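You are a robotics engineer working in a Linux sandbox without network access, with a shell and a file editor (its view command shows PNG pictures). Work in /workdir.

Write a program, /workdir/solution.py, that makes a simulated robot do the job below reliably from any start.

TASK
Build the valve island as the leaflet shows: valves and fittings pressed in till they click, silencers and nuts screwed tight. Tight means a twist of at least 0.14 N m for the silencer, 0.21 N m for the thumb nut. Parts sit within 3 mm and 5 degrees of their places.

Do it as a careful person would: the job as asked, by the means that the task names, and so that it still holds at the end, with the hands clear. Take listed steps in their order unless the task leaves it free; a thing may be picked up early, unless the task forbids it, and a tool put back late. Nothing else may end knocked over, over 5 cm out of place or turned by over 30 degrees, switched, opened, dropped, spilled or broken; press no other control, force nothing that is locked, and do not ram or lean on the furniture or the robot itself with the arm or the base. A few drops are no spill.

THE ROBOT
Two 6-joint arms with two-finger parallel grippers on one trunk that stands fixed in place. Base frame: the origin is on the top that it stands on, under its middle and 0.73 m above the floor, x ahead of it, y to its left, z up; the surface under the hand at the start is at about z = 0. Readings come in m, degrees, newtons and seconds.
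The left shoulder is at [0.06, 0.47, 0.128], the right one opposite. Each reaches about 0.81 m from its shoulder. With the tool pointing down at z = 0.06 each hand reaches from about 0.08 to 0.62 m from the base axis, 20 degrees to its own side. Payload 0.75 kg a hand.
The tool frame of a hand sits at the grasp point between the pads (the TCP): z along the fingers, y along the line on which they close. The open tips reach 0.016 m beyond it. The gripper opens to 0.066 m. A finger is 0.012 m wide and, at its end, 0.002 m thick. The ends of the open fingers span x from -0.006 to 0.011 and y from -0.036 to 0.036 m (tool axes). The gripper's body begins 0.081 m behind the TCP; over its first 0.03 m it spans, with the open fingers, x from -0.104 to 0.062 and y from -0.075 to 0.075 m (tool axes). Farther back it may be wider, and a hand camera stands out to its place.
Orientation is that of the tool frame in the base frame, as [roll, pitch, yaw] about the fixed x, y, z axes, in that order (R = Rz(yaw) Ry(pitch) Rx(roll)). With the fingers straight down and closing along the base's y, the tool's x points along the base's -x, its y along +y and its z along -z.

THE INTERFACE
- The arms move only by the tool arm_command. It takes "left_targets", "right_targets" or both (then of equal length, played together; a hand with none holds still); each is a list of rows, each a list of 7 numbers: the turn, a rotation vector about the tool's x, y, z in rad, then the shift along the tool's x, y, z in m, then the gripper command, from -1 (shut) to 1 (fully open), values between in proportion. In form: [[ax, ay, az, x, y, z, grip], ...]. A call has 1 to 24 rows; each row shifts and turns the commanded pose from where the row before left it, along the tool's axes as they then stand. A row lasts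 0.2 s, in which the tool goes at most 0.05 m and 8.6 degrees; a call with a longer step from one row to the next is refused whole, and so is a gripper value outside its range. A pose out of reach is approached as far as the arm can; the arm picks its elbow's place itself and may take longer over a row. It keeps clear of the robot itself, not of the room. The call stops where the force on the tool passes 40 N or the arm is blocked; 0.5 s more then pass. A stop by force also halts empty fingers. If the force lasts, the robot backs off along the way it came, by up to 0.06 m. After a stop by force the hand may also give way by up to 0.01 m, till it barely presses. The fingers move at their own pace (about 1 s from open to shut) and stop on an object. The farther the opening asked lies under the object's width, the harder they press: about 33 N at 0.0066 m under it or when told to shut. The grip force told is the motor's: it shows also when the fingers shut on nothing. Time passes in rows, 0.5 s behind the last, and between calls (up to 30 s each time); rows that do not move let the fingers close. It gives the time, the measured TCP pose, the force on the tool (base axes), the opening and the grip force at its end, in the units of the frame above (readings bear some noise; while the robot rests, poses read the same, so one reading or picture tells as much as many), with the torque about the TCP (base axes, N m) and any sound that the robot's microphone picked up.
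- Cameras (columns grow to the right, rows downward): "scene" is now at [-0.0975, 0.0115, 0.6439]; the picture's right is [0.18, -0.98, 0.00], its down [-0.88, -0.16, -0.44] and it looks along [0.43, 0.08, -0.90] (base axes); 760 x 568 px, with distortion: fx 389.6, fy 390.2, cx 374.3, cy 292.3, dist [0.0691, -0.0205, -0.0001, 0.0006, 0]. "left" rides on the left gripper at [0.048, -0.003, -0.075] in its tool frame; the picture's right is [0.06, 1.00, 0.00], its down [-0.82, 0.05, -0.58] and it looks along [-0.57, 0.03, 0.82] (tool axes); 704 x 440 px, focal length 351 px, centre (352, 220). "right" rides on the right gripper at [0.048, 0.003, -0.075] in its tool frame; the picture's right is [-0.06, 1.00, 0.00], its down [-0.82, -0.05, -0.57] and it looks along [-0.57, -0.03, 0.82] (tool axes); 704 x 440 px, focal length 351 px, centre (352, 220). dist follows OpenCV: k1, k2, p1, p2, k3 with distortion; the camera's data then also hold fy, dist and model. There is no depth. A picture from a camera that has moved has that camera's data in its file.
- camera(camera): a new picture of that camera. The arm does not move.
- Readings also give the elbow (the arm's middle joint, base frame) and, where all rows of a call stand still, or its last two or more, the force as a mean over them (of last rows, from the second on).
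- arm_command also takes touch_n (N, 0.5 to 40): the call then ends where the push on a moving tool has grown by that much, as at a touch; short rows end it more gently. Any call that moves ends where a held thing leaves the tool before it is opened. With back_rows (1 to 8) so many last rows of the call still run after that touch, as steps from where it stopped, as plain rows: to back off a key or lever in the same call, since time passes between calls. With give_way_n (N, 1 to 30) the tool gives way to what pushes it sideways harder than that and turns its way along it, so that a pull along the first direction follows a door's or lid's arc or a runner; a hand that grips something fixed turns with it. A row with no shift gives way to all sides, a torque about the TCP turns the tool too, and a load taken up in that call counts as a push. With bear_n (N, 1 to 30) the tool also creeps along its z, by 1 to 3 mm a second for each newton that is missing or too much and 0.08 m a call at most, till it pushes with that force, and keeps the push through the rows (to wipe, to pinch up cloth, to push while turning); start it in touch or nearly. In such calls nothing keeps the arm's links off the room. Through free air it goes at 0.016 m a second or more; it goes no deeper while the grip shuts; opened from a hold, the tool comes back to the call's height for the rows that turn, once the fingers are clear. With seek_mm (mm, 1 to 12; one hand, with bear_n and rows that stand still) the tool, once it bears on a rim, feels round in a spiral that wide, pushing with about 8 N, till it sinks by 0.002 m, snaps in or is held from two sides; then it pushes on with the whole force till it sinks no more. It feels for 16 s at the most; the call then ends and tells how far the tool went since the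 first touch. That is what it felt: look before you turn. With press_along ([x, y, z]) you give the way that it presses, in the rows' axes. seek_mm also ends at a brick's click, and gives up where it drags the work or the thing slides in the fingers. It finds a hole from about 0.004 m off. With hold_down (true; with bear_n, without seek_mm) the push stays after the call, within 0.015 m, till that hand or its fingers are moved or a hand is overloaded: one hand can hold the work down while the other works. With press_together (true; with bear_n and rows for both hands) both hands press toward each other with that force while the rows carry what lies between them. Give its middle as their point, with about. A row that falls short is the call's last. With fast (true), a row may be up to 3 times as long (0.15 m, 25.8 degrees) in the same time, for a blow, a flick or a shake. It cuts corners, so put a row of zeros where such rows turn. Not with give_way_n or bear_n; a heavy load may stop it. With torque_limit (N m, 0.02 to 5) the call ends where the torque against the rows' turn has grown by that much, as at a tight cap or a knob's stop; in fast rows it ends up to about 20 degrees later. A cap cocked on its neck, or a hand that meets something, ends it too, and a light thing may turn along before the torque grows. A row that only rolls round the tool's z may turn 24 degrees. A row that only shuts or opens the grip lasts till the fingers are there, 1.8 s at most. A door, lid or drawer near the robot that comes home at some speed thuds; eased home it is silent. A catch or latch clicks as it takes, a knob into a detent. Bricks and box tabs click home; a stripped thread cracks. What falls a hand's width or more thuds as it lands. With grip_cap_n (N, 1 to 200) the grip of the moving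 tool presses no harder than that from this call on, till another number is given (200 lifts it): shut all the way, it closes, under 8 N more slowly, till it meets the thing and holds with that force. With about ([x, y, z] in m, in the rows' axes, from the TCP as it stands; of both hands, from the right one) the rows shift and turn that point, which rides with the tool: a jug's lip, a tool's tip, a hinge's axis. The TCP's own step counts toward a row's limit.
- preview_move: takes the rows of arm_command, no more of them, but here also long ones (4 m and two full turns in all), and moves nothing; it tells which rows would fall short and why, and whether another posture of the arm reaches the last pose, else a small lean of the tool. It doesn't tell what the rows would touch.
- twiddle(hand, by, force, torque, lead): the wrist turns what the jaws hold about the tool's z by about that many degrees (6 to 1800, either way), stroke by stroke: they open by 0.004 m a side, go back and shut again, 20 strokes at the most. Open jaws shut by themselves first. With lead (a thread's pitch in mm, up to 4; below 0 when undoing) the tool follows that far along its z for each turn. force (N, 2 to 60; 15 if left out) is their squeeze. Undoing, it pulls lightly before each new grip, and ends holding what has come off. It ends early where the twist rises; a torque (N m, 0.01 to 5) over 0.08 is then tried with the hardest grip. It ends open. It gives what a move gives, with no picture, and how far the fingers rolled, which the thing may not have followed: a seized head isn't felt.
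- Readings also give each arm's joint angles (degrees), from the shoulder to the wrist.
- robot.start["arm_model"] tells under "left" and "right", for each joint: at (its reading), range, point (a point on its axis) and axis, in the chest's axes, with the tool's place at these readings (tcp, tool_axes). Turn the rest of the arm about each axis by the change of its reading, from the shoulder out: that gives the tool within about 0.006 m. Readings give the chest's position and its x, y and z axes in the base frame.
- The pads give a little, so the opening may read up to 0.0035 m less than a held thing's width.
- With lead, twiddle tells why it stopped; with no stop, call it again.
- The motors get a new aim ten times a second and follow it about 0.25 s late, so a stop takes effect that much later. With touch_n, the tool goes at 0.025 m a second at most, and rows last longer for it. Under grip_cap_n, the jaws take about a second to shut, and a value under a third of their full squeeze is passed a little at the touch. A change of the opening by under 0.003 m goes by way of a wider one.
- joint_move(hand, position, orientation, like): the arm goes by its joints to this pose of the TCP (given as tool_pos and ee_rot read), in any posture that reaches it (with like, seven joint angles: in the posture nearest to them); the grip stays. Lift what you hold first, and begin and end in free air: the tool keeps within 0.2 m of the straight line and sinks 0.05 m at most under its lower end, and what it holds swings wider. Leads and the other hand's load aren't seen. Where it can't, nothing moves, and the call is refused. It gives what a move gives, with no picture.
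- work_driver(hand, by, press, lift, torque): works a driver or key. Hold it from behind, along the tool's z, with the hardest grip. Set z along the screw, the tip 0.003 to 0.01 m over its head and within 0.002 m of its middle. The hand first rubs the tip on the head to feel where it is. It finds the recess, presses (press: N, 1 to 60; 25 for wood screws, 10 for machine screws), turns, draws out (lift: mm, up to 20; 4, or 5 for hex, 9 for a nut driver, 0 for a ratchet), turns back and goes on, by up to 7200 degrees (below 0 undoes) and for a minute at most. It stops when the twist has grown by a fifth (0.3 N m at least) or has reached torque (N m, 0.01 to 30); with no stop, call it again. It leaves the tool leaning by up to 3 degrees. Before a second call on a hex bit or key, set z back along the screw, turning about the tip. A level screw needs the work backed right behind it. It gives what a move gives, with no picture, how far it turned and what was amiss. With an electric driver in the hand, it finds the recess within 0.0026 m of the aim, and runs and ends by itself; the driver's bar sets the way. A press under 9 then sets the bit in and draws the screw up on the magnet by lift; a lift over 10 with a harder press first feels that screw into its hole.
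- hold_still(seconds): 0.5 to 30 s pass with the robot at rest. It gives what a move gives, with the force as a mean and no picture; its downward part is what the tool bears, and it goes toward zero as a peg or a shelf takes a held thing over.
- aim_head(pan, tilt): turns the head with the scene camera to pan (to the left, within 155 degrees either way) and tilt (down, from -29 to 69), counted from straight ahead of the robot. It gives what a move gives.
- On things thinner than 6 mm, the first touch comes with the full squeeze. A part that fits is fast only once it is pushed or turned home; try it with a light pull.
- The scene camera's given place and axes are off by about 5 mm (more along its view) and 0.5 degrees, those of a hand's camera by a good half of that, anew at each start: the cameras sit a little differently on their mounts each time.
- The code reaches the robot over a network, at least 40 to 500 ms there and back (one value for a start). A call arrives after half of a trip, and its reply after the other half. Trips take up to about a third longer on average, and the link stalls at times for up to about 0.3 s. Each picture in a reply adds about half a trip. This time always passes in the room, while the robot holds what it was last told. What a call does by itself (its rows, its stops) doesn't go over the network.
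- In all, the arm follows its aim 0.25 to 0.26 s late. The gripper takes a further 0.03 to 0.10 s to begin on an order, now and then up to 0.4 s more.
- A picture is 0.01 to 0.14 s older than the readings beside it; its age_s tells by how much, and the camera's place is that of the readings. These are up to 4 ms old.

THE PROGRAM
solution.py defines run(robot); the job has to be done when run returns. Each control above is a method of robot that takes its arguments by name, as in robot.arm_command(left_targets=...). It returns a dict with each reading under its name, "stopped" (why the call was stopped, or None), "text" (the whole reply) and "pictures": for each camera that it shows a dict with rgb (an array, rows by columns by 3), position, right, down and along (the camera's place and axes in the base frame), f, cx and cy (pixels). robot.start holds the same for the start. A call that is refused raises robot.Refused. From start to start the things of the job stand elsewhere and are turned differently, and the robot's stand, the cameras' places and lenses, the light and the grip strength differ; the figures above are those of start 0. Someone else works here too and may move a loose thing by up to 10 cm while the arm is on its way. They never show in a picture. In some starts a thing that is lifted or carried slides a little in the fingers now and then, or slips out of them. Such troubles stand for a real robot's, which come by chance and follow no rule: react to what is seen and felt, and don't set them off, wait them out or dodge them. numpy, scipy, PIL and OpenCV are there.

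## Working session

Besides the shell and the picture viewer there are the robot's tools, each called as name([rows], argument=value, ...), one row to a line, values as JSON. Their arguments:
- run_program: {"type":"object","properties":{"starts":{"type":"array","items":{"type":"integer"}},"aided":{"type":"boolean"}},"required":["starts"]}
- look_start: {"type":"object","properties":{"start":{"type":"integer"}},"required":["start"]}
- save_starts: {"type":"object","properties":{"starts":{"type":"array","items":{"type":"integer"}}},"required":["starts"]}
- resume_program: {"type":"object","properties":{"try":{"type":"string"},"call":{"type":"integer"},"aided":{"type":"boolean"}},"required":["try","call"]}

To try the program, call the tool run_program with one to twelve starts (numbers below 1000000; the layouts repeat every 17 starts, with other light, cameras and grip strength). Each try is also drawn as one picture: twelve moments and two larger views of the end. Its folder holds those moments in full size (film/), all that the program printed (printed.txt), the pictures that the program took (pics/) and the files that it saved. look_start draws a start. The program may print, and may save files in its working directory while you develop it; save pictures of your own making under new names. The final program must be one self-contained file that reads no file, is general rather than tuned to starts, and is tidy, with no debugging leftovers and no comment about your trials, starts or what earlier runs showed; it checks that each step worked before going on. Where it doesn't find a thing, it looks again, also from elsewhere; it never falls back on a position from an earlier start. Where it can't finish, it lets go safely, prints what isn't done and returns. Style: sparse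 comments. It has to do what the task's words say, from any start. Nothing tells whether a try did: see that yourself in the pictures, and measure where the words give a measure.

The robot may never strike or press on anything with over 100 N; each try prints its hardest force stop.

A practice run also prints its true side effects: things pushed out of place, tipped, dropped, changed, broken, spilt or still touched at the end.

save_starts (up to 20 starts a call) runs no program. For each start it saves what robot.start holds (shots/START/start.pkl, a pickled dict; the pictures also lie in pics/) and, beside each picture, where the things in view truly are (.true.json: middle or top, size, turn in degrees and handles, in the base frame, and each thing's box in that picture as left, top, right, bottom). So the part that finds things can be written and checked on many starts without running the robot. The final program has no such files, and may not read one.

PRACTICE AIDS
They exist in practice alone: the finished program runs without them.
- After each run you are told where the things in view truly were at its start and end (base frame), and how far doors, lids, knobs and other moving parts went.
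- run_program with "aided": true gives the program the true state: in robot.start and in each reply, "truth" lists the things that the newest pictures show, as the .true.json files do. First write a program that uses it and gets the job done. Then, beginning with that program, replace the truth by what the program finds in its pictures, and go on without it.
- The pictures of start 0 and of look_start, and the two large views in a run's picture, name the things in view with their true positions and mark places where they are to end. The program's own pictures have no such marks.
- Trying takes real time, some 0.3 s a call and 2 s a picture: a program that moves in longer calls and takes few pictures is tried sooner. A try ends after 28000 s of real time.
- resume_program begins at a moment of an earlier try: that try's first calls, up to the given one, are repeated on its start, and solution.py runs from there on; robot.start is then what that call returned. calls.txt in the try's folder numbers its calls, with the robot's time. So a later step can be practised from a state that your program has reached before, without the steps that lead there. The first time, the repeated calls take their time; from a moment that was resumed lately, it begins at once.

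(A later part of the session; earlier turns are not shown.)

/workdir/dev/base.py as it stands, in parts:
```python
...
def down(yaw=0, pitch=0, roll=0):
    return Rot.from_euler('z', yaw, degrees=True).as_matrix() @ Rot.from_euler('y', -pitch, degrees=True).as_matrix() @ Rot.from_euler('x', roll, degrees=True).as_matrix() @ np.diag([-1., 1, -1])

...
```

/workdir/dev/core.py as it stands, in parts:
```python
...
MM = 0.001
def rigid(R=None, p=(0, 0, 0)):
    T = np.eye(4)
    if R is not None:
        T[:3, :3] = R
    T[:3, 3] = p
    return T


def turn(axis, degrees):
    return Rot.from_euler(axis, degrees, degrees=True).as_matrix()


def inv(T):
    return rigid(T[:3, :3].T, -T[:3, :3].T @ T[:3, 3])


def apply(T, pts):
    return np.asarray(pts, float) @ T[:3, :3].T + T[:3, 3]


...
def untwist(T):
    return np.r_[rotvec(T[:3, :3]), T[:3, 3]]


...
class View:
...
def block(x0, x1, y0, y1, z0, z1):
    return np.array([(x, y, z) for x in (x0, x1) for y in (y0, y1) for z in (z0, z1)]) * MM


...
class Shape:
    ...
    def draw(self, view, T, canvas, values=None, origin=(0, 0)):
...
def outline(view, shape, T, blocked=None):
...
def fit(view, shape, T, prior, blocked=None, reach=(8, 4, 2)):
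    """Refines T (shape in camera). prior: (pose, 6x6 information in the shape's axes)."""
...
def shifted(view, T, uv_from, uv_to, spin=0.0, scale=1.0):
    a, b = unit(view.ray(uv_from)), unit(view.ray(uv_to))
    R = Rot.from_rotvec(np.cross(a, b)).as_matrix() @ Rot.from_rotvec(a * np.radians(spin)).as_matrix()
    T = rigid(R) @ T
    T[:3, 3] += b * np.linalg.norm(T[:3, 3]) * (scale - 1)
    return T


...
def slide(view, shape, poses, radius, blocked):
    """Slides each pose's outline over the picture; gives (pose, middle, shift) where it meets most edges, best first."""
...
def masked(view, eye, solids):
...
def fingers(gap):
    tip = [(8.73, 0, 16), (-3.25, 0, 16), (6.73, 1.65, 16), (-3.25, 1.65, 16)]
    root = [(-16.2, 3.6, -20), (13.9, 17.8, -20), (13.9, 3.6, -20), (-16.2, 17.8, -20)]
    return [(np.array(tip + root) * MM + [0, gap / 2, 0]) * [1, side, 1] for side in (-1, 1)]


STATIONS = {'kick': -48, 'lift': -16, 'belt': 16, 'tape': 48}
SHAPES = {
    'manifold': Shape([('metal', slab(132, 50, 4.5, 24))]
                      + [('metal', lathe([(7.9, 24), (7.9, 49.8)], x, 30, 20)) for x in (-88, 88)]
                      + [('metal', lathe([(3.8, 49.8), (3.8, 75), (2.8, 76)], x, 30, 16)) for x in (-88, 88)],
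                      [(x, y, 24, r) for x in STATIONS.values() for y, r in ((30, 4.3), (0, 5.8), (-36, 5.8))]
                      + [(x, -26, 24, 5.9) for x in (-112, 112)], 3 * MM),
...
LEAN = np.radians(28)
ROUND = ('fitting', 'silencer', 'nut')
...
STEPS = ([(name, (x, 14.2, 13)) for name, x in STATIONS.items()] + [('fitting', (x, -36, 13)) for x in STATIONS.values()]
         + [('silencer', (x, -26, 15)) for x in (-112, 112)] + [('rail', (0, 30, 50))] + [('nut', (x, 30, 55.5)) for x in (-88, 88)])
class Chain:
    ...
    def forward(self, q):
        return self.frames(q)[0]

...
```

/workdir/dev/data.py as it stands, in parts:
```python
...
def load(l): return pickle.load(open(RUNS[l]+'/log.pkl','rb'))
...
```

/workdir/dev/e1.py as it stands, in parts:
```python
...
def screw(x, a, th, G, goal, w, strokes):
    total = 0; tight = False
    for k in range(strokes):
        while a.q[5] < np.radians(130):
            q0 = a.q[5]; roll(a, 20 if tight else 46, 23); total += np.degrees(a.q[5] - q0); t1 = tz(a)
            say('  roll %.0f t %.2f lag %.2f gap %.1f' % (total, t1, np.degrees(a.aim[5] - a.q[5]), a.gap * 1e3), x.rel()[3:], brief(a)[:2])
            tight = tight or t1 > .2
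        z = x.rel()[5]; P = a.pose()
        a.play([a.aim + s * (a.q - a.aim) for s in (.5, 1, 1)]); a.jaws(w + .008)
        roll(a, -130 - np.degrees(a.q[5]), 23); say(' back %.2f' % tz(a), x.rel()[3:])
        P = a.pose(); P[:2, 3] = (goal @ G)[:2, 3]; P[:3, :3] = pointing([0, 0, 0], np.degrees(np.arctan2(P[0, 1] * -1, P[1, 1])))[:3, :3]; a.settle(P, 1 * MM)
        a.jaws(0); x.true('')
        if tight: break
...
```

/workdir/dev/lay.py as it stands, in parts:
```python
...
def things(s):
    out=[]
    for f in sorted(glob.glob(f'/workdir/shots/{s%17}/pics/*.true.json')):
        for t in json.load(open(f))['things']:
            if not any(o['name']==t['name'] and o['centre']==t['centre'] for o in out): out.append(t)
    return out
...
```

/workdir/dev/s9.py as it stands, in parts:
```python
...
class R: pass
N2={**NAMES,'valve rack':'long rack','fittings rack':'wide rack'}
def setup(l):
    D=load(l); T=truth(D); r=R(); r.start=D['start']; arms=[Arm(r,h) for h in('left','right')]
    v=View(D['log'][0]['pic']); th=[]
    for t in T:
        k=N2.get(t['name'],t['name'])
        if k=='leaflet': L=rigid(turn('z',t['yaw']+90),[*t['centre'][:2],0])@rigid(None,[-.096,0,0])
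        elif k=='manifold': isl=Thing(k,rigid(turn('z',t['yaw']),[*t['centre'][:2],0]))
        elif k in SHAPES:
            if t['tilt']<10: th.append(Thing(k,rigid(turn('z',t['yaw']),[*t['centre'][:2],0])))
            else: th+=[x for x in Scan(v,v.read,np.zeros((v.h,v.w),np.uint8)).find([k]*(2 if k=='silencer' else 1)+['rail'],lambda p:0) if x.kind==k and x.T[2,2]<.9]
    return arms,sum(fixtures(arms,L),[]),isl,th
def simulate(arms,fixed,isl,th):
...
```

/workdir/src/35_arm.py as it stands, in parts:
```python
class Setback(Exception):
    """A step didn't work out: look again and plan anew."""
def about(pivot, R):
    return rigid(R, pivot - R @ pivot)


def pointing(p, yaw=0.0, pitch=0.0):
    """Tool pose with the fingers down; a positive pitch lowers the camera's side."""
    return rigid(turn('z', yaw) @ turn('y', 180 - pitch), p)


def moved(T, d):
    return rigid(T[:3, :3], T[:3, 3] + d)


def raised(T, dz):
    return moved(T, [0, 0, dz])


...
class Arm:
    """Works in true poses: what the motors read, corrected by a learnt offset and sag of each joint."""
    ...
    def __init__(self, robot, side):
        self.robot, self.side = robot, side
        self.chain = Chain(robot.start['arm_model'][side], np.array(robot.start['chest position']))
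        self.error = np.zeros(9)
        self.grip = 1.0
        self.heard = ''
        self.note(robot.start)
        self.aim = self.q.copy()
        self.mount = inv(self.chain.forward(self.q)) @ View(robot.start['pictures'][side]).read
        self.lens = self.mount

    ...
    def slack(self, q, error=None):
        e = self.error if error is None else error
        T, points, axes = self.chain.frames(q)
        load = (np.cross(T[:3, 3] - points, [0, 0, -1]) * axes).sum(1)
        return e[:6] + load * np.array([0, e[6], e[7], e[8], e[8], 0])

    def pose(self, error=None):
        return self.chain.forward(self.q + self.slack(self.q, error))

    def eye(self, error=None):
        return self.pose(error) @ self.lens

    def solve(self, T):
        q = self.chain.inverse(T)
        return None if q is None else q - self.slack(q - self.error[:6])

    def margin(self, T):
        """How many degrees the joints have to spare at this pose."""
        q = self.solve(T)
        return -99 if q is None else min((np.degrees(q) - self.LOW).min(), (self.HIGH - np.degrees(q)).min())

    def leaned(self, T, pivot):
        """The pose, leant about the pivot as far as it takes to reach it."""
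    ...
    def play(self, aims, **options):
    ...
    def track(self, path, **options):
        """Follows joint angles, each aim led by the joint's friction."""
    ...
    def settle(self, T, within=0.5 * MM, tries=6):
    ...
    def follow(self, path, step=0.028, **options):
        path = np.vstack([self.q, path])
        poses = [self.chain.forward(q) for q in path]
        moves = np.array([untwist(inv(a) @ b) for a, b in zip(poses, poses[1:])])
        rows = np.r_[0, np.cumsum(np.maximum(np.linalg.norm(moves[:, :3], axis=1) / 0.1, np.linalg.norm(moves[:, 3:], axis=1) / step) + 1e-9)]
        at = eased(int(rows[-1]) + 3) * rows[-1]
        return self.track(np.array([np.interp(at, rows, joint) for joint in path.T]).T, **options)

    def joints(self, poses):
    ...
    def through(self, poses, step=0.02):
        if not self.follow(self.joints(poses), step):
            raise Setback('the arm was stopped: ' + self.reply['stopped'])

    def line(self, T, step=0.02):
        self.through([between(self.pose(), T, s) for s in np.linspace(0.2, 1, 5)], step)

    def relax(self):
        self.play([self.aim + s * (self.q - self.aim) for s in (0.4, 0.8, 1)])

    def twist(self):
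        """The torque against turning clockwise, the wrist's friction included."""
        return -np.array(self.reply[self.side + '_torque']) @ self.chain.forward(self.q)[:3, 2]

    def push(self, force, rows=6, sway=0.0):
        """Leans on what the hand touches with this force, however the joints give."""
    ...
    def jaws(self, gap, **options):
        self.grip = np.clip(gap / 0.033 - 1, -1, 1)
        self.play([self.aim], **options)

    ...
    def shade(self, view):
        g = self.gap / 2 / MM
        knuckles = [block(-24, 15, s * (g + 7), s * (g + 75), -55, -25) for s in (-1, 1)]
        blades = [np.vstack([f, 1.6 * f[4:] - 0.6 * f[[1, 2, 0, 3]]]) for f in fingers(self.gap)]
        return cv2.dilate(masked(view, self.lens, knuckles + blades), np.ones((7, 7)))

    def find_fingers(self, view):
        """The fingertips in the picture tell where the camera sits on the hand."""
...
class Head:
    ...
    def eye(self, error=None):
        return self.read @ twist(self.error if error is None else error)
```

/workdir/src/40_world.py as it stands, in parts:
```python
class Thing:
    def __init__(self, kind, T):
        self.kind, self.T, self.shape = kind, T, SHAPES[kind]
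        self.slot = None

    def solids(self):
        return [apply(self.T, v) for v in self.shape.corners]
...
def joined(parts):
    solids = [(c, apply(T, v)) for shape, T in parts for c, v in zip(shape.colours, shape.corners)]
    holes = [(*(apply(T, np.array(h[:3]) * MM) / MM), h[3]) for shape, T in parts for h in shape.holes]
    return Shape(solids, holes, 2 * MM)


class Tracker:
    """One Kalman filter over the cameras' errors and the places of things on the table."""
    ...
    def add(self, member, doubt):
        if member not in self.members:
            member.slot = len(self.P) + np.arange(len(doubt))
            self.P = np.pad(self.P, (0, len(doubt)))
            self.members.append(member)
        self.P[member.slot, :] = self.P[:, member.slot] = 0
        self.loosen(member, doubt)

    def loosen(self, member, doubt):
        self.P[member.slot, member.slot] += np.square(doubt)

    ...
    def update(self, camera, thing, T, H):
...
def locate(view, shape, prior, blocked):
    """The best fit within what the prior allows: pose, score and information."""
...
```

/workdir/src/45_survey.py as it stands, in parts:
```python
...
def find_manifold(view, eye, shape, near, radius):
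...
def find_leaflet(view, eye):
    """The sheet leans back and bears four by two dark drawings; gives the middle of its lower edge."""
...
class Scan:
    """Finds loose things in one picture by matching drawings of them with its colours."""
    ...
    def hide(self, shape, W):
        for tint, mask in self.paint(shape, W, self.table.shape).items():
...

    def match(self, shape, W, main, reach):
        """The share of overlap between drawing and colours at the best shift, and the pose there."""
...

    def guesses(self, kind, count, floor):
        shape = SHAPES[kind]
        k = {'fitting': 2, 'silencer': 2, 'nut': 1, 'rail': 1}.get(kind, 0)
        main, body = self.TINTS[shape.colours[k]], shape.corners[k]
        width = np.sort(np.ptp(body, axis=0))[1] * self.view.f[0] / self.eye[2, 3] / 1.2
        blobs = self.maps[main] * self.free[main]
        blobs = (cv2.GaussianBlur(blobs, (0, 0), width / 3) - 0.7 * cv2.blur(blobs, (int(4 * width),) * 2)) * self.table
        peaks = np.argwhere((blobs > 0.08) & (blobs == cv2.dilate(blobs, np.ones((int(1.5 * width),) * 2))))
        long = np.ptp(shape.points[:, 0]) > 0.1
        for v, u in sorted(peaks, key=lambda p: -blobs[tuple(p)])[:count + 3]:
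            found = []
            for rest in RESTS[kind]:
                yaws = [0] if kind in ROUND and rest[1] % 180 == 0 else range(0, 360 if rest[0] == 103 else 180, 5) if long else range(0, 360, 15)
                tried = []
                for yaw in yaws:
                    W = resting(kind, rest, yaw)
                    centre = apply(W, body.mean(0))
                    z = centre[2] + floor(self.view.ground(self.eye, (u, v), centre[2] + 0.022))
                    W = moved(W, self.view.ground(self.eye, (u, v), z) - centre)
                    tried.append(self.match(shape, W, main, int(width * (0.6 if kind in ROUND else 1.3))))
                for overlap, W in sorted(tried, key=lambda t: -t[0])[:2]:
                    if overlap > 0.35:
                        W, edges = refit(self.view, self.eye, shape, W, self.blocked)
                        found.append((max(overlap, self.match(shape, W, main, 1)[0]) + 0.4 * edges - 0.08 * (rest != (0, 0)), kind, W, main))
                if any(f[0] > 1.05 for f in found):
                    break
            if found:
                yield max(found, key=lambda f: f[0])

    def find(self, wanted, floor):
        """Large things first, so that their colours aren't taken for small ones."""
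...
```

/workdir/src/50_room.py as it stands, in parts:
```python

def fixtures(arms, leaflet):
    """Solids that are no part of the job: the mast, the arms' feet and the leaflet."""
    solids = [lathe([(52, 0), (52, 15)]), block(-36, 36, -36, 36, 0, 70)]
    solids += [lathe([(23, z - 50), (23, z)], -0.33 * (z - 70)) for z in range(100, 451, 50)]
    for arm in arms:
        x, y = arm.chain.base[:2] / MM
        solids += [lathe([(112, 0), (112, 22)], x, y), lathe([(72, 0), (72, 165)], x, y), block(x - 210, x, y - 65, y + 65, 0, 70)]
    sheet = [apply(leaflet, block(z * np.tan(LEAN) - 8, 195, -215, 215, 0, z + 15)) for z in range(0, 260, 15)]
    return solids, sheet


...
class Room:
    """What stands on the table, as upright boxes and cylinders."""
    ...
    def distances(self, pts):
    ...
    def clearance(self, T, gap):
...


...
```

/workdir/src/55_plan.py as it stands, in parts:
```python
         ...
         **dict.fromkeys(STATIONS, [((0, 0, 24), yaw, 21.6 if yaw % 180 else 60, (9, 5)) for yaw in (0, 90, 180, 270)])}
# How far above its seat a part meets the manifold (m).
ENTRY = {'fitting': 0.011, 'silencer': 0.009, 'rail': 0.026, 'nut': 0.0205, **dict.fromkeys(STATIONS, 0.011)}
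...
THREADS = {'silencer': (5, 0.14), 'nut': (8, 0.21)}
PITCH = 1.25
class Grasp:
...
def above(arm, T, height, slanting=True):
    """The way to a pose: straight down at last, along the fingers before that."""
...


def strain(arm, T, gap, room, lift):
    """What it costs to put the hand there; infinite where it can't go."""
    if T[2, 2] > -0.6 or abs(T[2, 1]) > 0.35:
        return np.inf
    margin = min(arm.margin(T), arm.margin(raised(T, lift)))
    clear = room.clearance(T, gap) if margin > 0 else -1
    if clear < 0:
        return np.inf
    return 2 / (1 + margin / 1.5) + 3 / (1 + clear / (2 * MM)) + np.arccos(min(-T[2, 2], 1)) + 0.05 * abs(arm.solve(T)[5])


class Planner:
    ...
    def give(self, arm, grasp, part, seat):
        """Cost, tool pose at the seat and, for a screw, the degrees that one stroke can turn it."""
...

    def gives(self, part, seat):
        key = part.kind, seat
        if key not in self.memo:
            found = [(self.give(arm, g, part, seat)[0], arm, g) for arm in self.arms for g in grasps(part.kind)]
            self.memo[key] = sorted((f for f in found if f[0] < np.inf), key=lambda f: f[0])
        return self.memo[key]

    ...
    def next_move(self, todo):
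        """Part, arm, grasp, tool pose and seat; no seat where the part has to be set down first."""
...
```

```bash
cd /workdir; rm src/05_dbg.py; cat > src/15_dbg.py <<'EOF'
import os, time, pickle, traceback  # dbg
np.set_printoptions(precision=2, suppress=True, linewidth=200)  # dbg
DEBUG, COUNT, STARTED = [], [0], time.time()  # dbg
def log(*a):  # dbg
    with open('out.txt', 'a') as f: print(*a, file=f)  # dbg
def fmt(T): x = untwist(T); return ' '.join('%.1f' % v for v in np.r_[np.degrees(x[:3]), x[3:] * 1e3])  # dbg
def dump(view, items, blocked=None, tag=''):  # dbg
    im = cv2.resize(np.ascontiguousarray(view.rgb[..., ::-1]), None, fx=2, fy=2, interpolation=cv2.INTER_CUBIC)  # dbg
    for s, T in items:  # dbg
        for u, v in outline(view, s, T, blocked)[1]: cv2.circle(im, (int(u * 2 + 1), int(v * 2 + 1)), 1, (255, 0, 255), -1)  # dbg
    COUNT[0] += 1; cv2.imwrite('d%03d_%s.jpg' % (COUNT[0], tag.replace(' ', '')), im, [1, 80]); return '#%d' % COUNT[0]  # dbg
EOF
python - <<'EOF'
s=open('src/40_world.py').read()
s=s.replace('''        self.slot = None

''','''        self.slot = self.seat = None
        self.trust = self.turned = 0

    def middle(self):
        return apply(self.T, (self.shape.points.min(0) + self.shape.points.max(0)) / 2)

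    def same(self, other):
        return self.kind == other.kind and np.linalg.norm((self.middle() - other.middle())[:2]) < 0.022

''')
s+='''

def in_jaws(view, shape, T, lens, blocked):
    """Fits a held part, which may have slid or swivelled between the pads since it was at T."""
    pads = np.array([0, 0, 0.01])

    def prior(doubt):
        G = lens @ T
        A = np.kron(np.eye(2), G[:3, :3].T)
        A[3:, :3] = np.cross(apply(inv(G), pads), G[:3, :3]).T
        return T, np.linalg.inv(A @ np.diag(np.square(doubt)) @ A.T)

    steady = fit(view, shape, T, prior([0.012, 0.03, 0.012, 1.5 * MM, 0.6 * MM, 1.5 * MM]), blocked, (5, 3, 2))
    poses = [inv(lens) @ rigid(None, [0, 0, dz * MM]) @ about(pads, turn('y', a)) @ lens @ T for a in range(-24, 25, 4) for dz in (-4, 0, 4, 8, 12)]
    wide = prior([0.015, 0.2, 0.015, 5 * MM, 0.7 * MM, 7 * MM])
    slipped = [fit(view, shape, shifted(view, P, mid, mid + shift), wide, blocked, (4, 3, 2)) for P, mid, shift in slide(view, shape, poses, 22, blocked)[:5]]
    return max([steady] + slipped, key=lambda f: f[1] + 0.04 * (f is steady))[:2]
'''
open('src/40_world.py','w').write(s)
EOF
cat > src/60_watch.py <<'EOF'


class Watch:
    """Knows what stands where, and keeps that up to date from the pictures."""

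    def __init__(self, robot):
        self.arms = [Arm(robot, side) for side in ('left', 'right')]
        self.head = Head(robot)
        self.tracker = Tracker()
        for camera in self.arms + [self.head]:
            self.tracker.add(camera, camera.DOUBT)
        self.todo = list(STEPS)
        self.built = [(SHAPES['manifold'], np.eye(4))]
        self.island = None
        self.fixed = self.screens = fixtures(self.arms)
        self.things, self.phantoms, self.failures = [], [], []

    def planner(self):
        return Planner(self.arms, self.fixed, self.island, self.things, self.failures)

    def seat(self, seat):
        return self.island.T @ rigid(None, np.array(seat) * MM)

    def see(self, camera, thing, view, blocked):
        """Where the picture shows the thing, or None if it isn't near its expected place."""
        prior = self.tracker.prior(camera, thing)
        T, score, H = locate(view, thing.shape, prior, blocked)
        log('  see', dump(view, [(thing.shape, T)], blocked, thing.kind), thing.kind, '%.2f' % score, fmt(inv(prior[0]) @ T))  # dbg
        if score < 0.42:
            return None
        self.tracker.update(camera, thing, T, H)
        return camera.eye() @ T

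    def look(self, arm):
        view = arm.look()
        self.tracker.loosen(arm, arm.DOUBT * (0.025 + 0.05 * min(np.linalg.norm(arm.q - arm.looked), 2)))
        arm.looked = arm.q
        blocked = arm.shade(view)
        if arm.load:
            T, score = in_jaws(view, arm.load.shape, inv(arm.lens) @ arm.G, arm.lens, blocked)
            log('  held', dump(view, [(arm.load.shape, T)], blocked, 'held'), '%.2f' % score, fmt(arm.lens @ T @ inv(arm.G)), 'gap %.1f' % (arm.gap / MM))  # dbg
            if score < 0.35:
                raise Setback(f'the {arm.load.kind} is not held as it should be')
            arm.G = arm.lens @ T
            blocked = cv2.dilate(arm.load.shape.draw(view, T, blocked), np.ones((5, 5)))
        return view, blocked

    def see_island(self, arm, view=None, blocked=None):
        if view is None:
            view, blocked = self.look(arm)
        M = self.see(arm, self.island, view, blocked)
        if M is None:
            raise Setback('the manifold is not where it was')
        return M

    def wanted(self):
        return ['long rack', 'wide rack'] + [kind for kind, _ in self.todo]

    def floor(self, p):
        for thing in [self.island] + [t for t in self.things if 'rack' in t.kind]:
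            plate = thing.shape.corners[0].max(0)
            if (np.abs(apply(inv(thing.T), p)[:2]) < plate[:2] - 0.008).all():
                return plate[2]
        return 0.0

    def scan(self, view, eye, blocked=0):
        scan = Scan(view, eye, masked(view, eye, self.screens) | blocked)
        wanted = self.wanted()
        for thing in [self.island] + self.phantoms + [t for t in self.things if t.seat]:
            scan.hide(thing.shape, thing.T)
            if thing.seat:
                wanted.remove(thing.kind)
        found = scan.find(wanted, self.floor)
        log('  scan', dump(view, [(t.shape, inv(eye) @ t.T) for t in found], None, 'scan'), len(found), 'of', len(wanted), *['%s lies' % t.kind for t in found if t.T[2, 2] < 0.9])  # dbg
        return found

    def notice(self, found):
        """What was found replaces what was known, unless that was seen from nearer."""
        ranked = [t for t in self.things if t.seat]
        ranked += [next((t for t in self.things if t.trust > f.trust and t.same(f)), f) for f in found]
        ranked += [t for t in self.things if not any(t.same(r) for r in ranked)]
        self.things = []
        for thing in ranked:
            if thing not in self.things and sum(t.kind == thing.kind for t in self.things) < self.wanted().count(thing.kind):
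                self.things.append(thing)

    def survey(self, parts=True):
        view = self.head.look()
        if self.island is None:
            leaflet = find_leaflet(view, view.read)[0]
            if leaflet is not None:
                self.fixed = self.fixed + [apply(leaflet, block(z * np.tan(LEAN) - 8, 195, -215, 215, 0, z + 15)) for z in range(0, 260, 15)]
                self.screens = self.screens + [apply(leaflet, [(z * np.tan(LEAN), y, z) for z in (0.03, 0.3) for y in (-0.215, 0.215)])]
            self.island = Thing('manifold', rigid(None, [0.3, 0, 0]))
        else:
            self.tracker.loosen(self.island, [MM, MM, 0.005])
        if self.island.slot is None or self.see(self.head, self.island, view, None) is None:
            W, score = find_manifold(view, self.head.eye(), self.island.shape, self.island.T[:2, 3], 0.25)
            log('  manifold %.2f' % score, fmt(W))  # dbg
            if score < 0.45:
                raise Setback('the manifold is not in sight')
            self.island.T = rigid(turn('z', np.degrees(np.arctan2(W[1, 0], W[0, 0]))), [*W[:2, 3], 0])
            self.tracker.add(self.island, [0.012, 0.012, 0.03])
            self.see(self.head, self.island, view, None)
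        for thing in self.things:
            if thing.seat:
                thing.T = self.seat(thing.seat)
        if parts:
            self.notice(self.scan(view, self.head.eye()))

    def see_part(self, arm, part):
        """Looks for a loose part at its place; if it isn't so, the picture tells what is there instead."""
        view, blocked = self.look(arm)
        before = part.T
        W = self.see(arm, part, view, blocked)
        if W is not None and part.trust < 2:
            scan = Scan(view, arm.eye(), blocked)
            overlap = scan.match(part.shape, W, scan.main(part.kind)[0], 1)[0]
            log('  overlap %.2f' % overlap)  # dbg
            W = W if overlap > 0.55 else None
        if W is None:
            found = [t for t in self.scan(view, arm.eye(), blocked) if t.kind == part.kind]
            self.things.remove(part)
            if not any(t.same(part) for t in found):
                self.phantoms.append(Thing(part.kind, before))
            for thing in found:
                thing.trust = 1
            self.notice(found)
            raise Setback(f'the {part.kind} is not as it was seen')
        part.trust = 2
        return W

    def height_in_seat(self, arm, part):
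        """How far the part stands above its seat, or None if it isn't there."""
        view, blocked = self.look(arm)
        guess = inv(arm.eye()) @ self.seat(part.seat)
        M = self.see_island(arm, view, cv2.dilate(part.shape.draw(view, guess, blocked.copy()), np.ones((9, 9))))
        S = inv(arm.eye()) @ M @ rigid(None, np.array(part.seat) * MM)
        prior = S, np.diag(1 / np.square([0.02, 0.02, 0.01, 0.5 * MM, 0.5 * MM, 0.008]))
        T, score, _ = max((fit(view, part.shape, S @ rigid(None, [0, 0, h]), prior, blocked, (4, 2)) for h in np.arange(0, ENTRY[part.kind] + 0.002, 0.003)),
                          key=lambda f: f[1])
        log('  seated', dump(view, [(part.shape, T)], blocked, 'seated'), '%.2f' % score, fmt(inv(S) @ T))  # dbg
        return (inv(S) @ T)[2, 3] if score > 0.4 else None
EOF
cat > src/70_job.py <<'EOF'


class Job(Watch):
    SAFE = 0.095

    def __init__(self, robot):
        super().__init__(robot)
        self.calibrated = []
        for arm in self.arms:
            arm.find_fingers(View(robot.start['pictures'][arm.side]))

    def rise(self, arm, height):
        T = arm.pose()
        if height > 0.004:
            arm.through([above(arm, T, h, False) for h in np.linspace(0, height, 6)[1:]], 0.014)

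    def travel(self, arm, T):
        """Up, across by the joints on a way that is clear, and down."""
        self.rise(arm, self.SAFE - arm.lowest(arm.pose()))
        over = above(arm, T, max(self.SAFE - arm.lowest(T), 0))
        if arm.margin(over) < -8:
            raise Setback('a pose is out of reach')
        room = Room(self.fixed) if self.island is None else self.planner().room()
        s = np.linspace(0, 1, 15)[1:, None]
        ways = []
        for back, fold in ((0, 0), (8, 0), (16, 5), (28, 15), (40, 30), (10, -15)):
            path = arm.q + s * (arm.solve(over) - arm.q) + np.sin(np.pi * s) * np.radians([0, -back, fold, 0, back - fold, 0])
            path[:-1] = np.clip(path[:-1], np.radians(arm.LOW - 8), np.radians(arm.HIGH + 1))
            poses = [arm.chain.forward(q + arm.slack(q)) for q in path[:-1]]
            ways.append((min(min(room.clearance(P, arm.gap), room.distances(arm.bulk(P)).min(), 0.012) for P in poses), path))
        clear, path = max(ways, key=lambda w: w[0])
        if clear < 0.012: log('  way %.1f' % (clear / MM))  # dbg
        if not arm.follow(path):
            raise Setback('the arm was stopped: ' + arm.reply['stopped'])
        if np.abs(over - T).max() > MM:
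            arm.line(T)

    def park(self):
        for arm, side in zip(self.arms, (1, -1)):
            if not arm.load and np.linalg.norm(arm.pose()[:3, 3] - [0.22, 0.6 * side, 0.22]) > 0.05:
                self.travel(arm, pointing([0.22, 0.6 * side, 0.22], 40 * side))

    def calibrate(self, arm):
        """Views of the manifold from different sides tell how the joints are off."""
        side, target, room = np.sign(arm.chain.base[1]), self.island.T[:3, 3], self.planner().room()
        views = 0
        for yaw, pitch, height in ((-45, 20, 0.19), (-110, 10, 0.16), (0, -20, 0.16), (-70, -15, 0.2), (-150, 0, 0.17), (-20, 0, 0.17)):
            T = arm.leaned(pointing(target + [-0.02, 0.05 * side, height], yaw * side, pitch), target)
            if views < 3 and arm.margin(T) > -2 and room.clearance(T, arm.gap) > 0.025:
                self.travel(arm, T)
                view, blocked = self.look(arm)
                if arm.lens is arm.mount:
                    arm.find_fingers(view)
                views += self.see(arm, self.island, view, blocked) is not None
                log('  cal', np.degrees(arm.error))  # dbg
        if views < 2:
            raise Setback('the manifold is not where it was')
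        self.calibrated.append(arm)

    def pick(self, arm, part, grasp, T):
        held = inv(part.T) @ T
        if arm not in self.calibrated:
            self.calibrate(arm)
        self.tracker.add(part, [0.005, 0.005, 0.02 if part.kind in ROUND and part.T[2, 2] > 0.9 else 0.06])
        arm.jaws(grasp.wide)
        self.travel(arm, above(arm, part.T @ held, 0.07))
        self.see_part(arm, part)
        for height in (0.028, 0, 0):
            goal = raised(part.T @ held, height)
            if self.planner().room(part).clearance(goal, grasp.wide) < -2 * MM:
                raise Setback(f'there is no room for the fingers beside the {part.kind}')
            if np.linalg.norm((goal - arm.pose())[:3, 3]) > 0.005:
                arm.line(goal, 0.012 if height else 0.006)
            arm.settle(goal, (0.7 if height == 0 else 1.2) * MM, 3)
            W = self.see_part(arm, part)
            miss = inv(arm.pose()) @ W @ held
            log('  miss', fmt(miss))  # dbg
            if np.linalg.norm(miss[:3, 3]) < 2 * MM:
                break
        self.grip(arm, part, grasp, inv(arm.pose()) @ W)
        self.things.remove(part)
        arm.line(raised(arm.pose(), 0.03), 0.008)
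        self.look(arm)

    def grip(self, arm, part, grasp, G):
        arm.jaws(0)
        if not -4.5 * MM < arm.gap - grasp.width < 2.5 * MM:
            gap = arm.gap
            arm.jaws(grasp.loose)
            raise Setback(f'the fingers shut to {gap / MM:.0f} mm on the {part.kind}')
        y = G[:3, :3] @ grasp.T[:3, 1]
        if part.kind not in ROUND:
            G = about(np.zeros(3), Rot.from_rotvec(np.cross(y, [0, np.sign(y[1]), 0])).as_matrix()) @ G
        G = moved(G, [0, -apply(G, [0, 0, 0.02])[1], 0])
        arm.load, arm.G, arm.grasp = part, G, grasp

    def release(self, arm, gap):
        part, arm.load = arm.load, None
        part.T = arm.pose() @ arm.G
        if part not in self.things:
            self.things.append(part)
        arm.relax()
        arm.jaws(gap)

    def set_down(self, arm, seats):
        part = arm.load
        for grasp in (arm.actual(), arm.grasp):
            T = self.planner().set_down(arm, grasp, part, seats)[1]
            if T is not None:
                break
        else:
            raise Setback(f'there is no place for the {part.kind}')
        W = T @ inv(grasp.T)
        log('  set down', fmt(W))  # dbg
        self.travel(arm, above(arm, T, 0.04))
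        try:
            self.look(arm)
        except Setback:
            pass
        T = W @ inv(arm.G)
        if strain(arm, T, 0.0, self.planner().room(), 0) == np.inf:
            T = W @ grasp.T
            T = raised(T, -apply(T @ arm.G, part.shape.points)[:, 2].min())
        arm.line(raised(T, 0.006), 0.008)
        arm.settle(raised(T, 0.006), 1.2 * MM, 3)
        arm.line(raised(T, -MM), 0.002)
        for _ in range(4):
            z = arm.pose()[2, 3]
            arm.push([0, 0, -2.5])
            log('  table', fmt(inv(W) @ arm.pose() @ arm.G), arm.force)  # dbg
            if z - arm.pose()[2, 3] < 0.5 * MM:
                break
        self.release(arm, arm.grasp.wide)
        part.T, part.trust = W, 0
        self.rise(arm, 0.03)

    def line_up(self, arm, S):
        """Brings the held part just over the mouth of its seat S; gives the tool's pose at the seat."""
        part = arm.load
        feet = part.shape.points[part.shape.points[:, 2] < 0.1 * MM]
        for k, height in enumerate((0.02,) + (0.005,) * 5):
            M = self.see_island(arm)
            goal = M @ S @ inv(arm.G)
            off = apply(inv(M @ S) @ arm.pose() @ arm.G, feet) - feet
            log('  rel', fmt(inv(M @ S) @ arm.pose() @ arm.G))  # dbg
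            if strain(arm, goal, arm.gap, self.planner().room(), 0, 3 * MM) == np.inf:
                return None
            if k > 1 and np.linalg.norm(off[:, :2], axis=1).max() < (0.5 + 0.2 * k) * MM:
                break
            hover = raised(goal, ENTRY[part.kind] + height)
            if np.linalg.norm((hover - arm.pose())[:3, 3]) > 0.005:
                arm.line(hover, 0.008)
            arm.settle(hover, (0.9 if k == 0 else 0.4) * MM, 4)
        return goal

    def enter(self, arm, goal):
        """Feels the part into the mouth; tells whether it went in."""
        entry = ENTRY[arm.load.kind]
        arm.line(raised(goal, entry - 3 * MM), 0.002)
        log('  down', fmt(inv(goal @ arm.G) @ arm.pose() @ arm.G), arm.force)  # dbg
        for force, sway in ((2, 0), (3, 2), (3, 3.5)):
            arm.push([0, 0, -force], sway=sway)
            log('  feel', fmt(inv(goal @ arm.G) @ arm.pose() @ arm.G), arm.force)  # dbg
            if (arm.pose() - goal)[2, 3] < entry - 3 * MM:
                return True
        return False

    def deliver(self, arm, seats):
        """Puts the held part into one of the seats; gives the tool's pose there, or None if this grip won't do."""
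        part = arm.load
        for attempt in range(4):
            grasp = arm.actual()
            cost, T, _, seat = min(((*self.planner().give(arm, grasp, part, seat), seat) for seat in seats), key=lambda g: g[0])
            log('  give %.1f' % cost, seat, 'slant %.0f' % grasp.slant)  # dbg
            if cost == np.inf:
                return None
            S = inv(self.island.T) @ T @ arm.G
            hover = above(arm, T, ENTRY[part.kind] + 0.045)
            if np.abs(hover - arm.pose())[:3, :3].max() < 0.3 and np.linalg.norm((hover - arm.pose())[:2, 3]) < 0.025:
                arm.line(hover)
            else:
                self.travel(arm, hover)
            arm.heard = ''
            goal = self.line_up(arm, S)
            if goal is not None and self.enter(arm, goal):
                part.seat = seat
                return goal
            self.rise(arm, 0.02)
            self.tracker.loosen(self.island, [MM, MM, 0.005])
        self.failures.append((arm.side, T))
        return None

    def press(self, arm, goal):
        for force, sway in ((6, 1.5), (10, 0), (14, 0), (18, 2), (23, 0)):
            if 'snap' not in arm.heard:
                arm.push([0, 0, -force], sway=sway)
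                log('  press', force, fmt(inv(goal @ arm.G) @ arm.pose() @ arm.G), arm.force, 'snap' in arm.heard)  # dbg
        return 'snap' in arm.heard

    def lay(self, arm, goal):
        for height in (0.018, 0.01, 0.003):
            arm.line(raised(goal, height), 0.003)
            if (arm.pose() - goal)[2, 3] > height + 3 * MM:
                arm.push([0, 0, -3], sway=2.5)
            log('  lay', fmt(inv(goal @ arm.G) @ arm.pose() @ arm.G), arm.force)  # dbg
        for sway in (0, 0, 1.5):
            arm.push([0, 0, -3], sway=sway)
            log('  lay', fmt(inv(goal @ arm.G) @ arm.pose() @ arm.G), arm.force)  # dbg
        return (arm.pose() - goal)[2, 3] < 3 * MM

    def stroke(self, arm, part, degrees):
        """Turns the screw on by so much at most; tells whether it is tight."""
        length, needed = THREADS[part.kind]
        slant = np.cos(np.radians(arm.actual().slant))
        twists = [0.0, 0.0]
        while degrees > 1:
            step = min(degrees, 92, max(360 * (length / PITCH - 0.7) - part.turned, 15) if twists[-1] < 0.09 else 5)
            arm.wind(apply(arm.pose() @ arm.G, np.zeros(3)), step, PITCH * MM)
            degrees -= step
            part.turned += step
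            twists.append((arm.twist() - np.mean(arm.drag)) / slant)
            if min(twists[-2:]) > needed + 0.04 or len(twists) > 12 and np.mean(twists[-10:]) > needed:
                break
        log('  stroke', round(part.turned), np.array(twists[2:]), 'gap %.1f' % (arm.gap / MM))  # dbg
        if 'crack' in arm.heard:
            raise Setback('a thread cracked')
        return degrees > 1 or min(twists[-2:]) > needed + 0.04

    def screw(self, arm, part):
        grasp = arm.grasp
        length = THREADS[part.kind][0]
        limit = part.turned + 360 * length / PITCH + 900
        _, T, sweep = self.planner().give(arm, grasp, part, part.seat)
        start = None if T is None or sweep == 0 else inv(self.island.T) @ T
        degrees = self.planner().sweep(arm, arm.pose(), part)
        while not self.stroke(arm, part, degrees):
            if part.turned > limit or start is None:
                return False
            self.release(arm, grasp.loose)
            height = max(length - part.turned * PITCH / 360, 0) * MM
            back = np.degrees(arm.q[5] - arm.solve(self.island.T @ start)[5])
            if grasp.slant > 1:
                spin = (self.island.T @ start)[:3, :3] @ arm.pose()[:3, :3].T
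                back = (np.degrees(np.arctan2(spin[1, 0], spin[0, 0])) - back + 180) % 360 - 180 + back
            arm.wind(self.seat(part.seat)[:3, 3], -back)
            arm.drag.append(-arm.twist())
            arm.settle(raised(self.island.T @ start, height), 1.5 * MM, 2)
            M = self.see_island(arm)
            arm.settle(raised(M @ start, height), 0.7 * MM, 4)
            self.grip(arm, part, grasp, inv(arm.pose()) @ raised(M @ start, height) @ inv(grasp.T))
            if part.turned < 500:
                arm.push([0, 0, -2], 3)
            degrees = sweep
        return True

    def regrip(self, part):
        """Takes hold again of a part that sits in its seat but isn't home."""
        for _, arm, grasp in self.planner().gives(part, part.seat)[:1]:
            if arm not in self.calibrated:
                self.calibrate(arm)
            start = inv(self.island.T) @ self.planner().give(arm, grasp, part, part.seat)[1]
            arm.jaws(grasp.loose)
            self.travel(arm, above(arm, self.island.T @ start, 0.05))
            height = self.height_in_seat(arm, part)
            if height is None:
                self.things.remove(part)
                break
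            for lift in (0.025, 0):
                goal = self.see_island(arm) @ start
                arm.line(raised(goal, height + lift), 0.008)
                arm.settle(raised(goal, height + lift), 0.7 * MM, 4)
            arm.heard = ''
            self.grip(arm, part, grasp, inv(grasp.T))
            return arm, goal
        raise Setback(f'the {part.kind} is not in its seat')

    def fasten(self, arm, goal):
        part = arm.load
        fast = self.screw(arm, part) if part.kind in THREADS else self.lay(arm, goal) if part.kind == 'rail' else self.press(arm, goal)
        if arm.load:
            self.release(arm, arm.grasp.loose)
        self.rise(arm, 0.045)
        self.tracker.loosen(self.island, [MM, MM, 0.005])
        height = self.height_in_seat(arm, part)
        if not fast or height is None or height > 3 * MM:
            raise Setback(f'the {part.kind} is not home')
        self.things.remove(part)
        self.todo.remove((part.kind, part.seat))
        self.built.append((part.shape, rigid(None, np.array(part.seat) * MM)))
        self.island.shape = joined(self.built)
        log('DONE', part.kind, part.seat, 'real %.0f' % (time.time() - STARTED), 'sim', arm.reply['time'])  # dbg

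    def look_around(self):
        """Searches the table with the hands' cameras."""
        self.phantoms = []
        for arm, side in zip(self.arms, (1, -1)):
            arm.jaws(0.066)
            for x, y, yaw in ((0.36, 0.36, -60), (0.34, 0.1, -100), (0.2, 0.14, -20)):
                self.travel(arm, pointing([x, y * side, 0.2], yaw * side, -10))
                view, blocked = self.look(arm)
                self.notice([t for t in self.scan(view, arm.eye(), blocked) if t.kind == self.todo[0][0] or t.kind in STATIONS])
            self.park()

    def advance(self):
        kind = self.todo[0][0]
        steps = [step for step in self.todo if step[0] == kind or step[0] in STATIONS]
        arm = next((arm for arm in self.arms if arm.load), None)
        if arm:
            self.set_down(arm, [seat for k, seat in steps if k == arm.load.kind])
        self.park()
        self.survey()
        part = next((t for t in self.things if t.seat), None)
        if part:
            return self.fasten(*self.regrip(part))
        move = self.planner().next_move(steps)
        if move is None:
            self.look_around()
            raise Setback(f'no {kind} can be taken')
        part, arm, grasp, T, seat = move
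        seats = [s for k, s in steps if k == part.kind]
        try:
            self.pick(arm, part, grasp, T)
        except Setback:
            self.failures.append((arm.side, T))
            raise
        goal = self.deliver(arm, seats) if seat else None
        if goal is None:
            return self.set_down(arm, seats)
        return self.fasten(arm, goal)

    def recover(self):
        """Notes what the hands have lost, and lets go of what sits in a seat."""
        for arm in self.arms:
            if arm.load:
                arm.play([arm.aim])
                if arm.load.seat:
                    self.release(arm, arm.grasp.loose)
                elif arm.gap < arm.grasp.width - 6 * MM:
                    arm.load = None
                    arm.jaws(0.03)

    def work(self):
        setbacks = 0
        for _ in range(70):
            if not self.todo or setbacks > 25:
                break
            try:
                self.advance()
            except Setback as why:
                log('SETBACK', why)  # dbg
                print('Trying again:', why)
                setbacks += 1
                self.recover()


def run(robot):
    job = Job(robot)
    job.work()
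    job.park()
    print('Not done:', job.todo) if job.todo else print('The valve island is built.')
EOF
python - <<'EOF'
import re
def sub(f,a,b):
    s=open(f).read(); assert a in s,(f,a); open(f,'w').write(s.replace(a,b))
sub('src/50_room.py','''def fixtures(arms, leaflet):
    """Solids that are no part of the job: the mast, the arms' feet and the leaflet."""''','''def fixtures(arms):
    """The mast and the arms' feet."""''')
sub('src/50_room.py','''    sheet = [apply(leaflet, block(z * np.tan(LEAN) - 8, 195, -215, 215, 0, z + 15)) for z in range(0, 260, 15)]
    return solids, sheet''','''    return solids''')
sub('src/45_survey.py','''        shape = SHAPES[kind]
        k = {'fitting': 2, 'silencer': 2, 'nut': 1, 'rail': 1}.get(kind, 0)
        main, body = self.TINTS[shape.colours[k]], shape.corners[k]
''','''        shape = SHAPES[kind]
        main, body = self.main(kind)
''')
sub('src/45_survey.py','''    def guesses(self''','''    def main(self, kind):
        k = {'fitting': 2, 'silencer': 2, 'nut': 1, 'rail': 1}.get(kind, 0)
        return self.TINTS[SHAPES[kind].colours[k]], SHAPES[kind].corners[k]

    def guesses(self''')
sub('src/35_arm.py','''        self.aim = self.q.copy()
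        self.mount''','''        self.aim, self.looked = self.q.copy(), self.q
        self.load = self.G = self.grasp = None
        self.drag = [0.07]
        self.mount''')
sub('src/35_arm.py','''    def solve(self, T):''','''    def actual(self):
        """The grasp as it now is; G is the held part's pose in the tool's frame."""
        return Grasp(self.load.kind, inv(self.G), self.grasp.width)

    def bulk(self, T):
        tips = np.vstack(fingers(self.gap))
        return apply(T, np.vstack([tips, apply(self.G, self.load.shape.p[::15])]) if self.load else tips)

    def lowest(self, T):
        return self.bulk(T)[:, 2].min()

    def solve(self, T):''')
sub('src/35_arm.py','''    def twist(self):''','''    def wind(self, pivot, degrees, lead=0.0):
        """Turns the hand clockwise about the upright through the pivot, sinking by the lead in each turn."""
        T = self.pose()
        if T[2, 2] < -0.999 and np.linalg.norm((pivot - T[:3, 3])[:2]) < 3 * MM:
            steps = np.linspace(0, np.radians(degrees), int(abs(degrees) / 23) + 2)[1:]
            done = self.track([self.q + [0, 0, 0, 0, 0, a] for a in steps])
        else:
            steps = np.linspace(0, degrees, int(abs(degrees) / 7) + 2)[1:]
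            done = self.track(self.joints([raised(about(pivot, turn('z', -a)) @ T, -lead * a / 360) for a in steps]))
        if not done:
            raise Setback('the arm was stopped: ' + self.reply['stopped'])

    def twist(self):''')
sub('src/55_plan.py','def strain(arm, T, gap, room, lift):','def strain(arm, T, gap, room, lift, give=0.0):')
sub('src/55_plan.py','''    margin = min(arm.margin(T), arm.margin(raised(T, lift)))
    clear = room.clearance(T, gap) if margin > 0 else -1''','''    margin = min(arm.margin(T), arm.margin(raised(T, lift))) + give / MM
    clear = room.clearance(T, gap) + give if margin > 0 else -1''')
sub('src/55_plan.py','''    def gives(self''','''    def sweep(self, arm, T, part):
        """How far the hand can turn a screw from this pose."""
        pivot, roll = apply(self.island.T, np.array(part.seat) * MM), arm.q[5] - 0.1
        for degrees in range(15, 316, 15):
            P = about(pivot, turn('z', -degrees)) @ T
            if strain(arm, P, arm.gap, self.room(part), 0, MM) == np.inf or arm.solve(P)[5] < roll:
                break
            roll = arm.solve(P)[5]
        return degrees - 15

    def gives(self''')
sub('dev/s9.py','sum(fixtures(arms,L),[])','fixtures(arms)+[apply(L, block(z * np.tan(LEAN) - 8, 195, -215, 215, 0, z + 15)) for z in range(0, 260, 15)]')
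EOF
./build.sh
```

```text
1647 solution.py
```

run_program(starts=[9], aided=true)

```text
start 9: the program ran to its end; ended at 1786 s after 1117 calls; force stops 0; side effects: none; picture: runs/014_start9/film.png
truly, at the start (base frame, m): manifold middle [0.336, 0.006, 0.038], turned -90.0 degrees; clamp rail middle [0.3, 0.269, 0.015], turned -96.0 degrees; kick valve middle [0.441, 0.05, 0.03], turned 161.0 degrees; lift valve middle [0.498, 0.272, 0.03], turned 72.0 degrees; belt valve middle [0.311, 0.479, 0.03], turned 72.0 degrees; tape valve middle [0.219, 0.179, 0.03], turned -46.0 degrees; tube fitting middle [0.207, 0.042, 0.016], turned -7.0 degrees; tube fitting middle [0.095, -0.07, 0.016], turned 113.0 degrees; tube fitting middle [0.445, -0.09, 0.016], turned 83.0 degrees; tube fitting middle [0.272, -0.19, 0.016], turned -31.0 degrees; silencer middle [0.322, -0.36, 0.026], turned -151.0 degrees; silencer middle [0.427, -0.171, 0.026], turned 145.0 degrees; thumb nut middle [0.154, 0.009, 0.014], turned 133.0 degrees; thumb nut middle [0.098, -0.003, 0.014], turned 159.0 degrees; valve rack middle [0.39, 0.28, 0.01], turned -90.0 degrees; fittings rack middle [0.39, -0.29, 0.01], turned -90.0 degrees
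truly, at the end (base frame, m): manifold middle [0.333, 0.001, 0.038], turned -88.0 degrees; clamp rail middle [0.364, 0.003, 0.065], turned 92.0 degrees; kick valve middle [0.346, 0.049, 0.042], turned -88.0 degrees; lift valve middle [0.347, 0.017, 0.043], turned -88.0 degrees; belt valve middle [0.348, -0.015, 0.043], turned -88.0 degrees; tape valve middle [0.349, -0.047, 0.043], turned -88.0 degrees; tube fitting middle [0.296, 0.048, 0.029], turned -111.0 degrees; tube fitting middle [0.298, -0.016, 0.029], turned -141.0 degrees; tube fitting middle [0.297, 0.016, 0.029], turned -141.0 degrees; tube fitting middle [0.299, -0.048, 0.029], turned 91.0 degrees; silencer middle [0.304, 0.112, 0.041], turned 54.0 degrees; silencer middle [0.311, -0.112, 0.041], turned -69.0 degrees; thumb nut middle [0.362, 0.09, 0.069], turned -72.0 degrees; thumb nut middle [0.367, -0.086, 0.07], turned 25.0 degrees; valve rack middle [0.39, 0.28, 0.01], turned -90.0 degrees; fittings rack middle [0.39, -0.29, 0.01], turned -90.0 degrees
Trying again: the manifold is not where it was
Trying again: the manifold is not where it was
The valve island is built.
```

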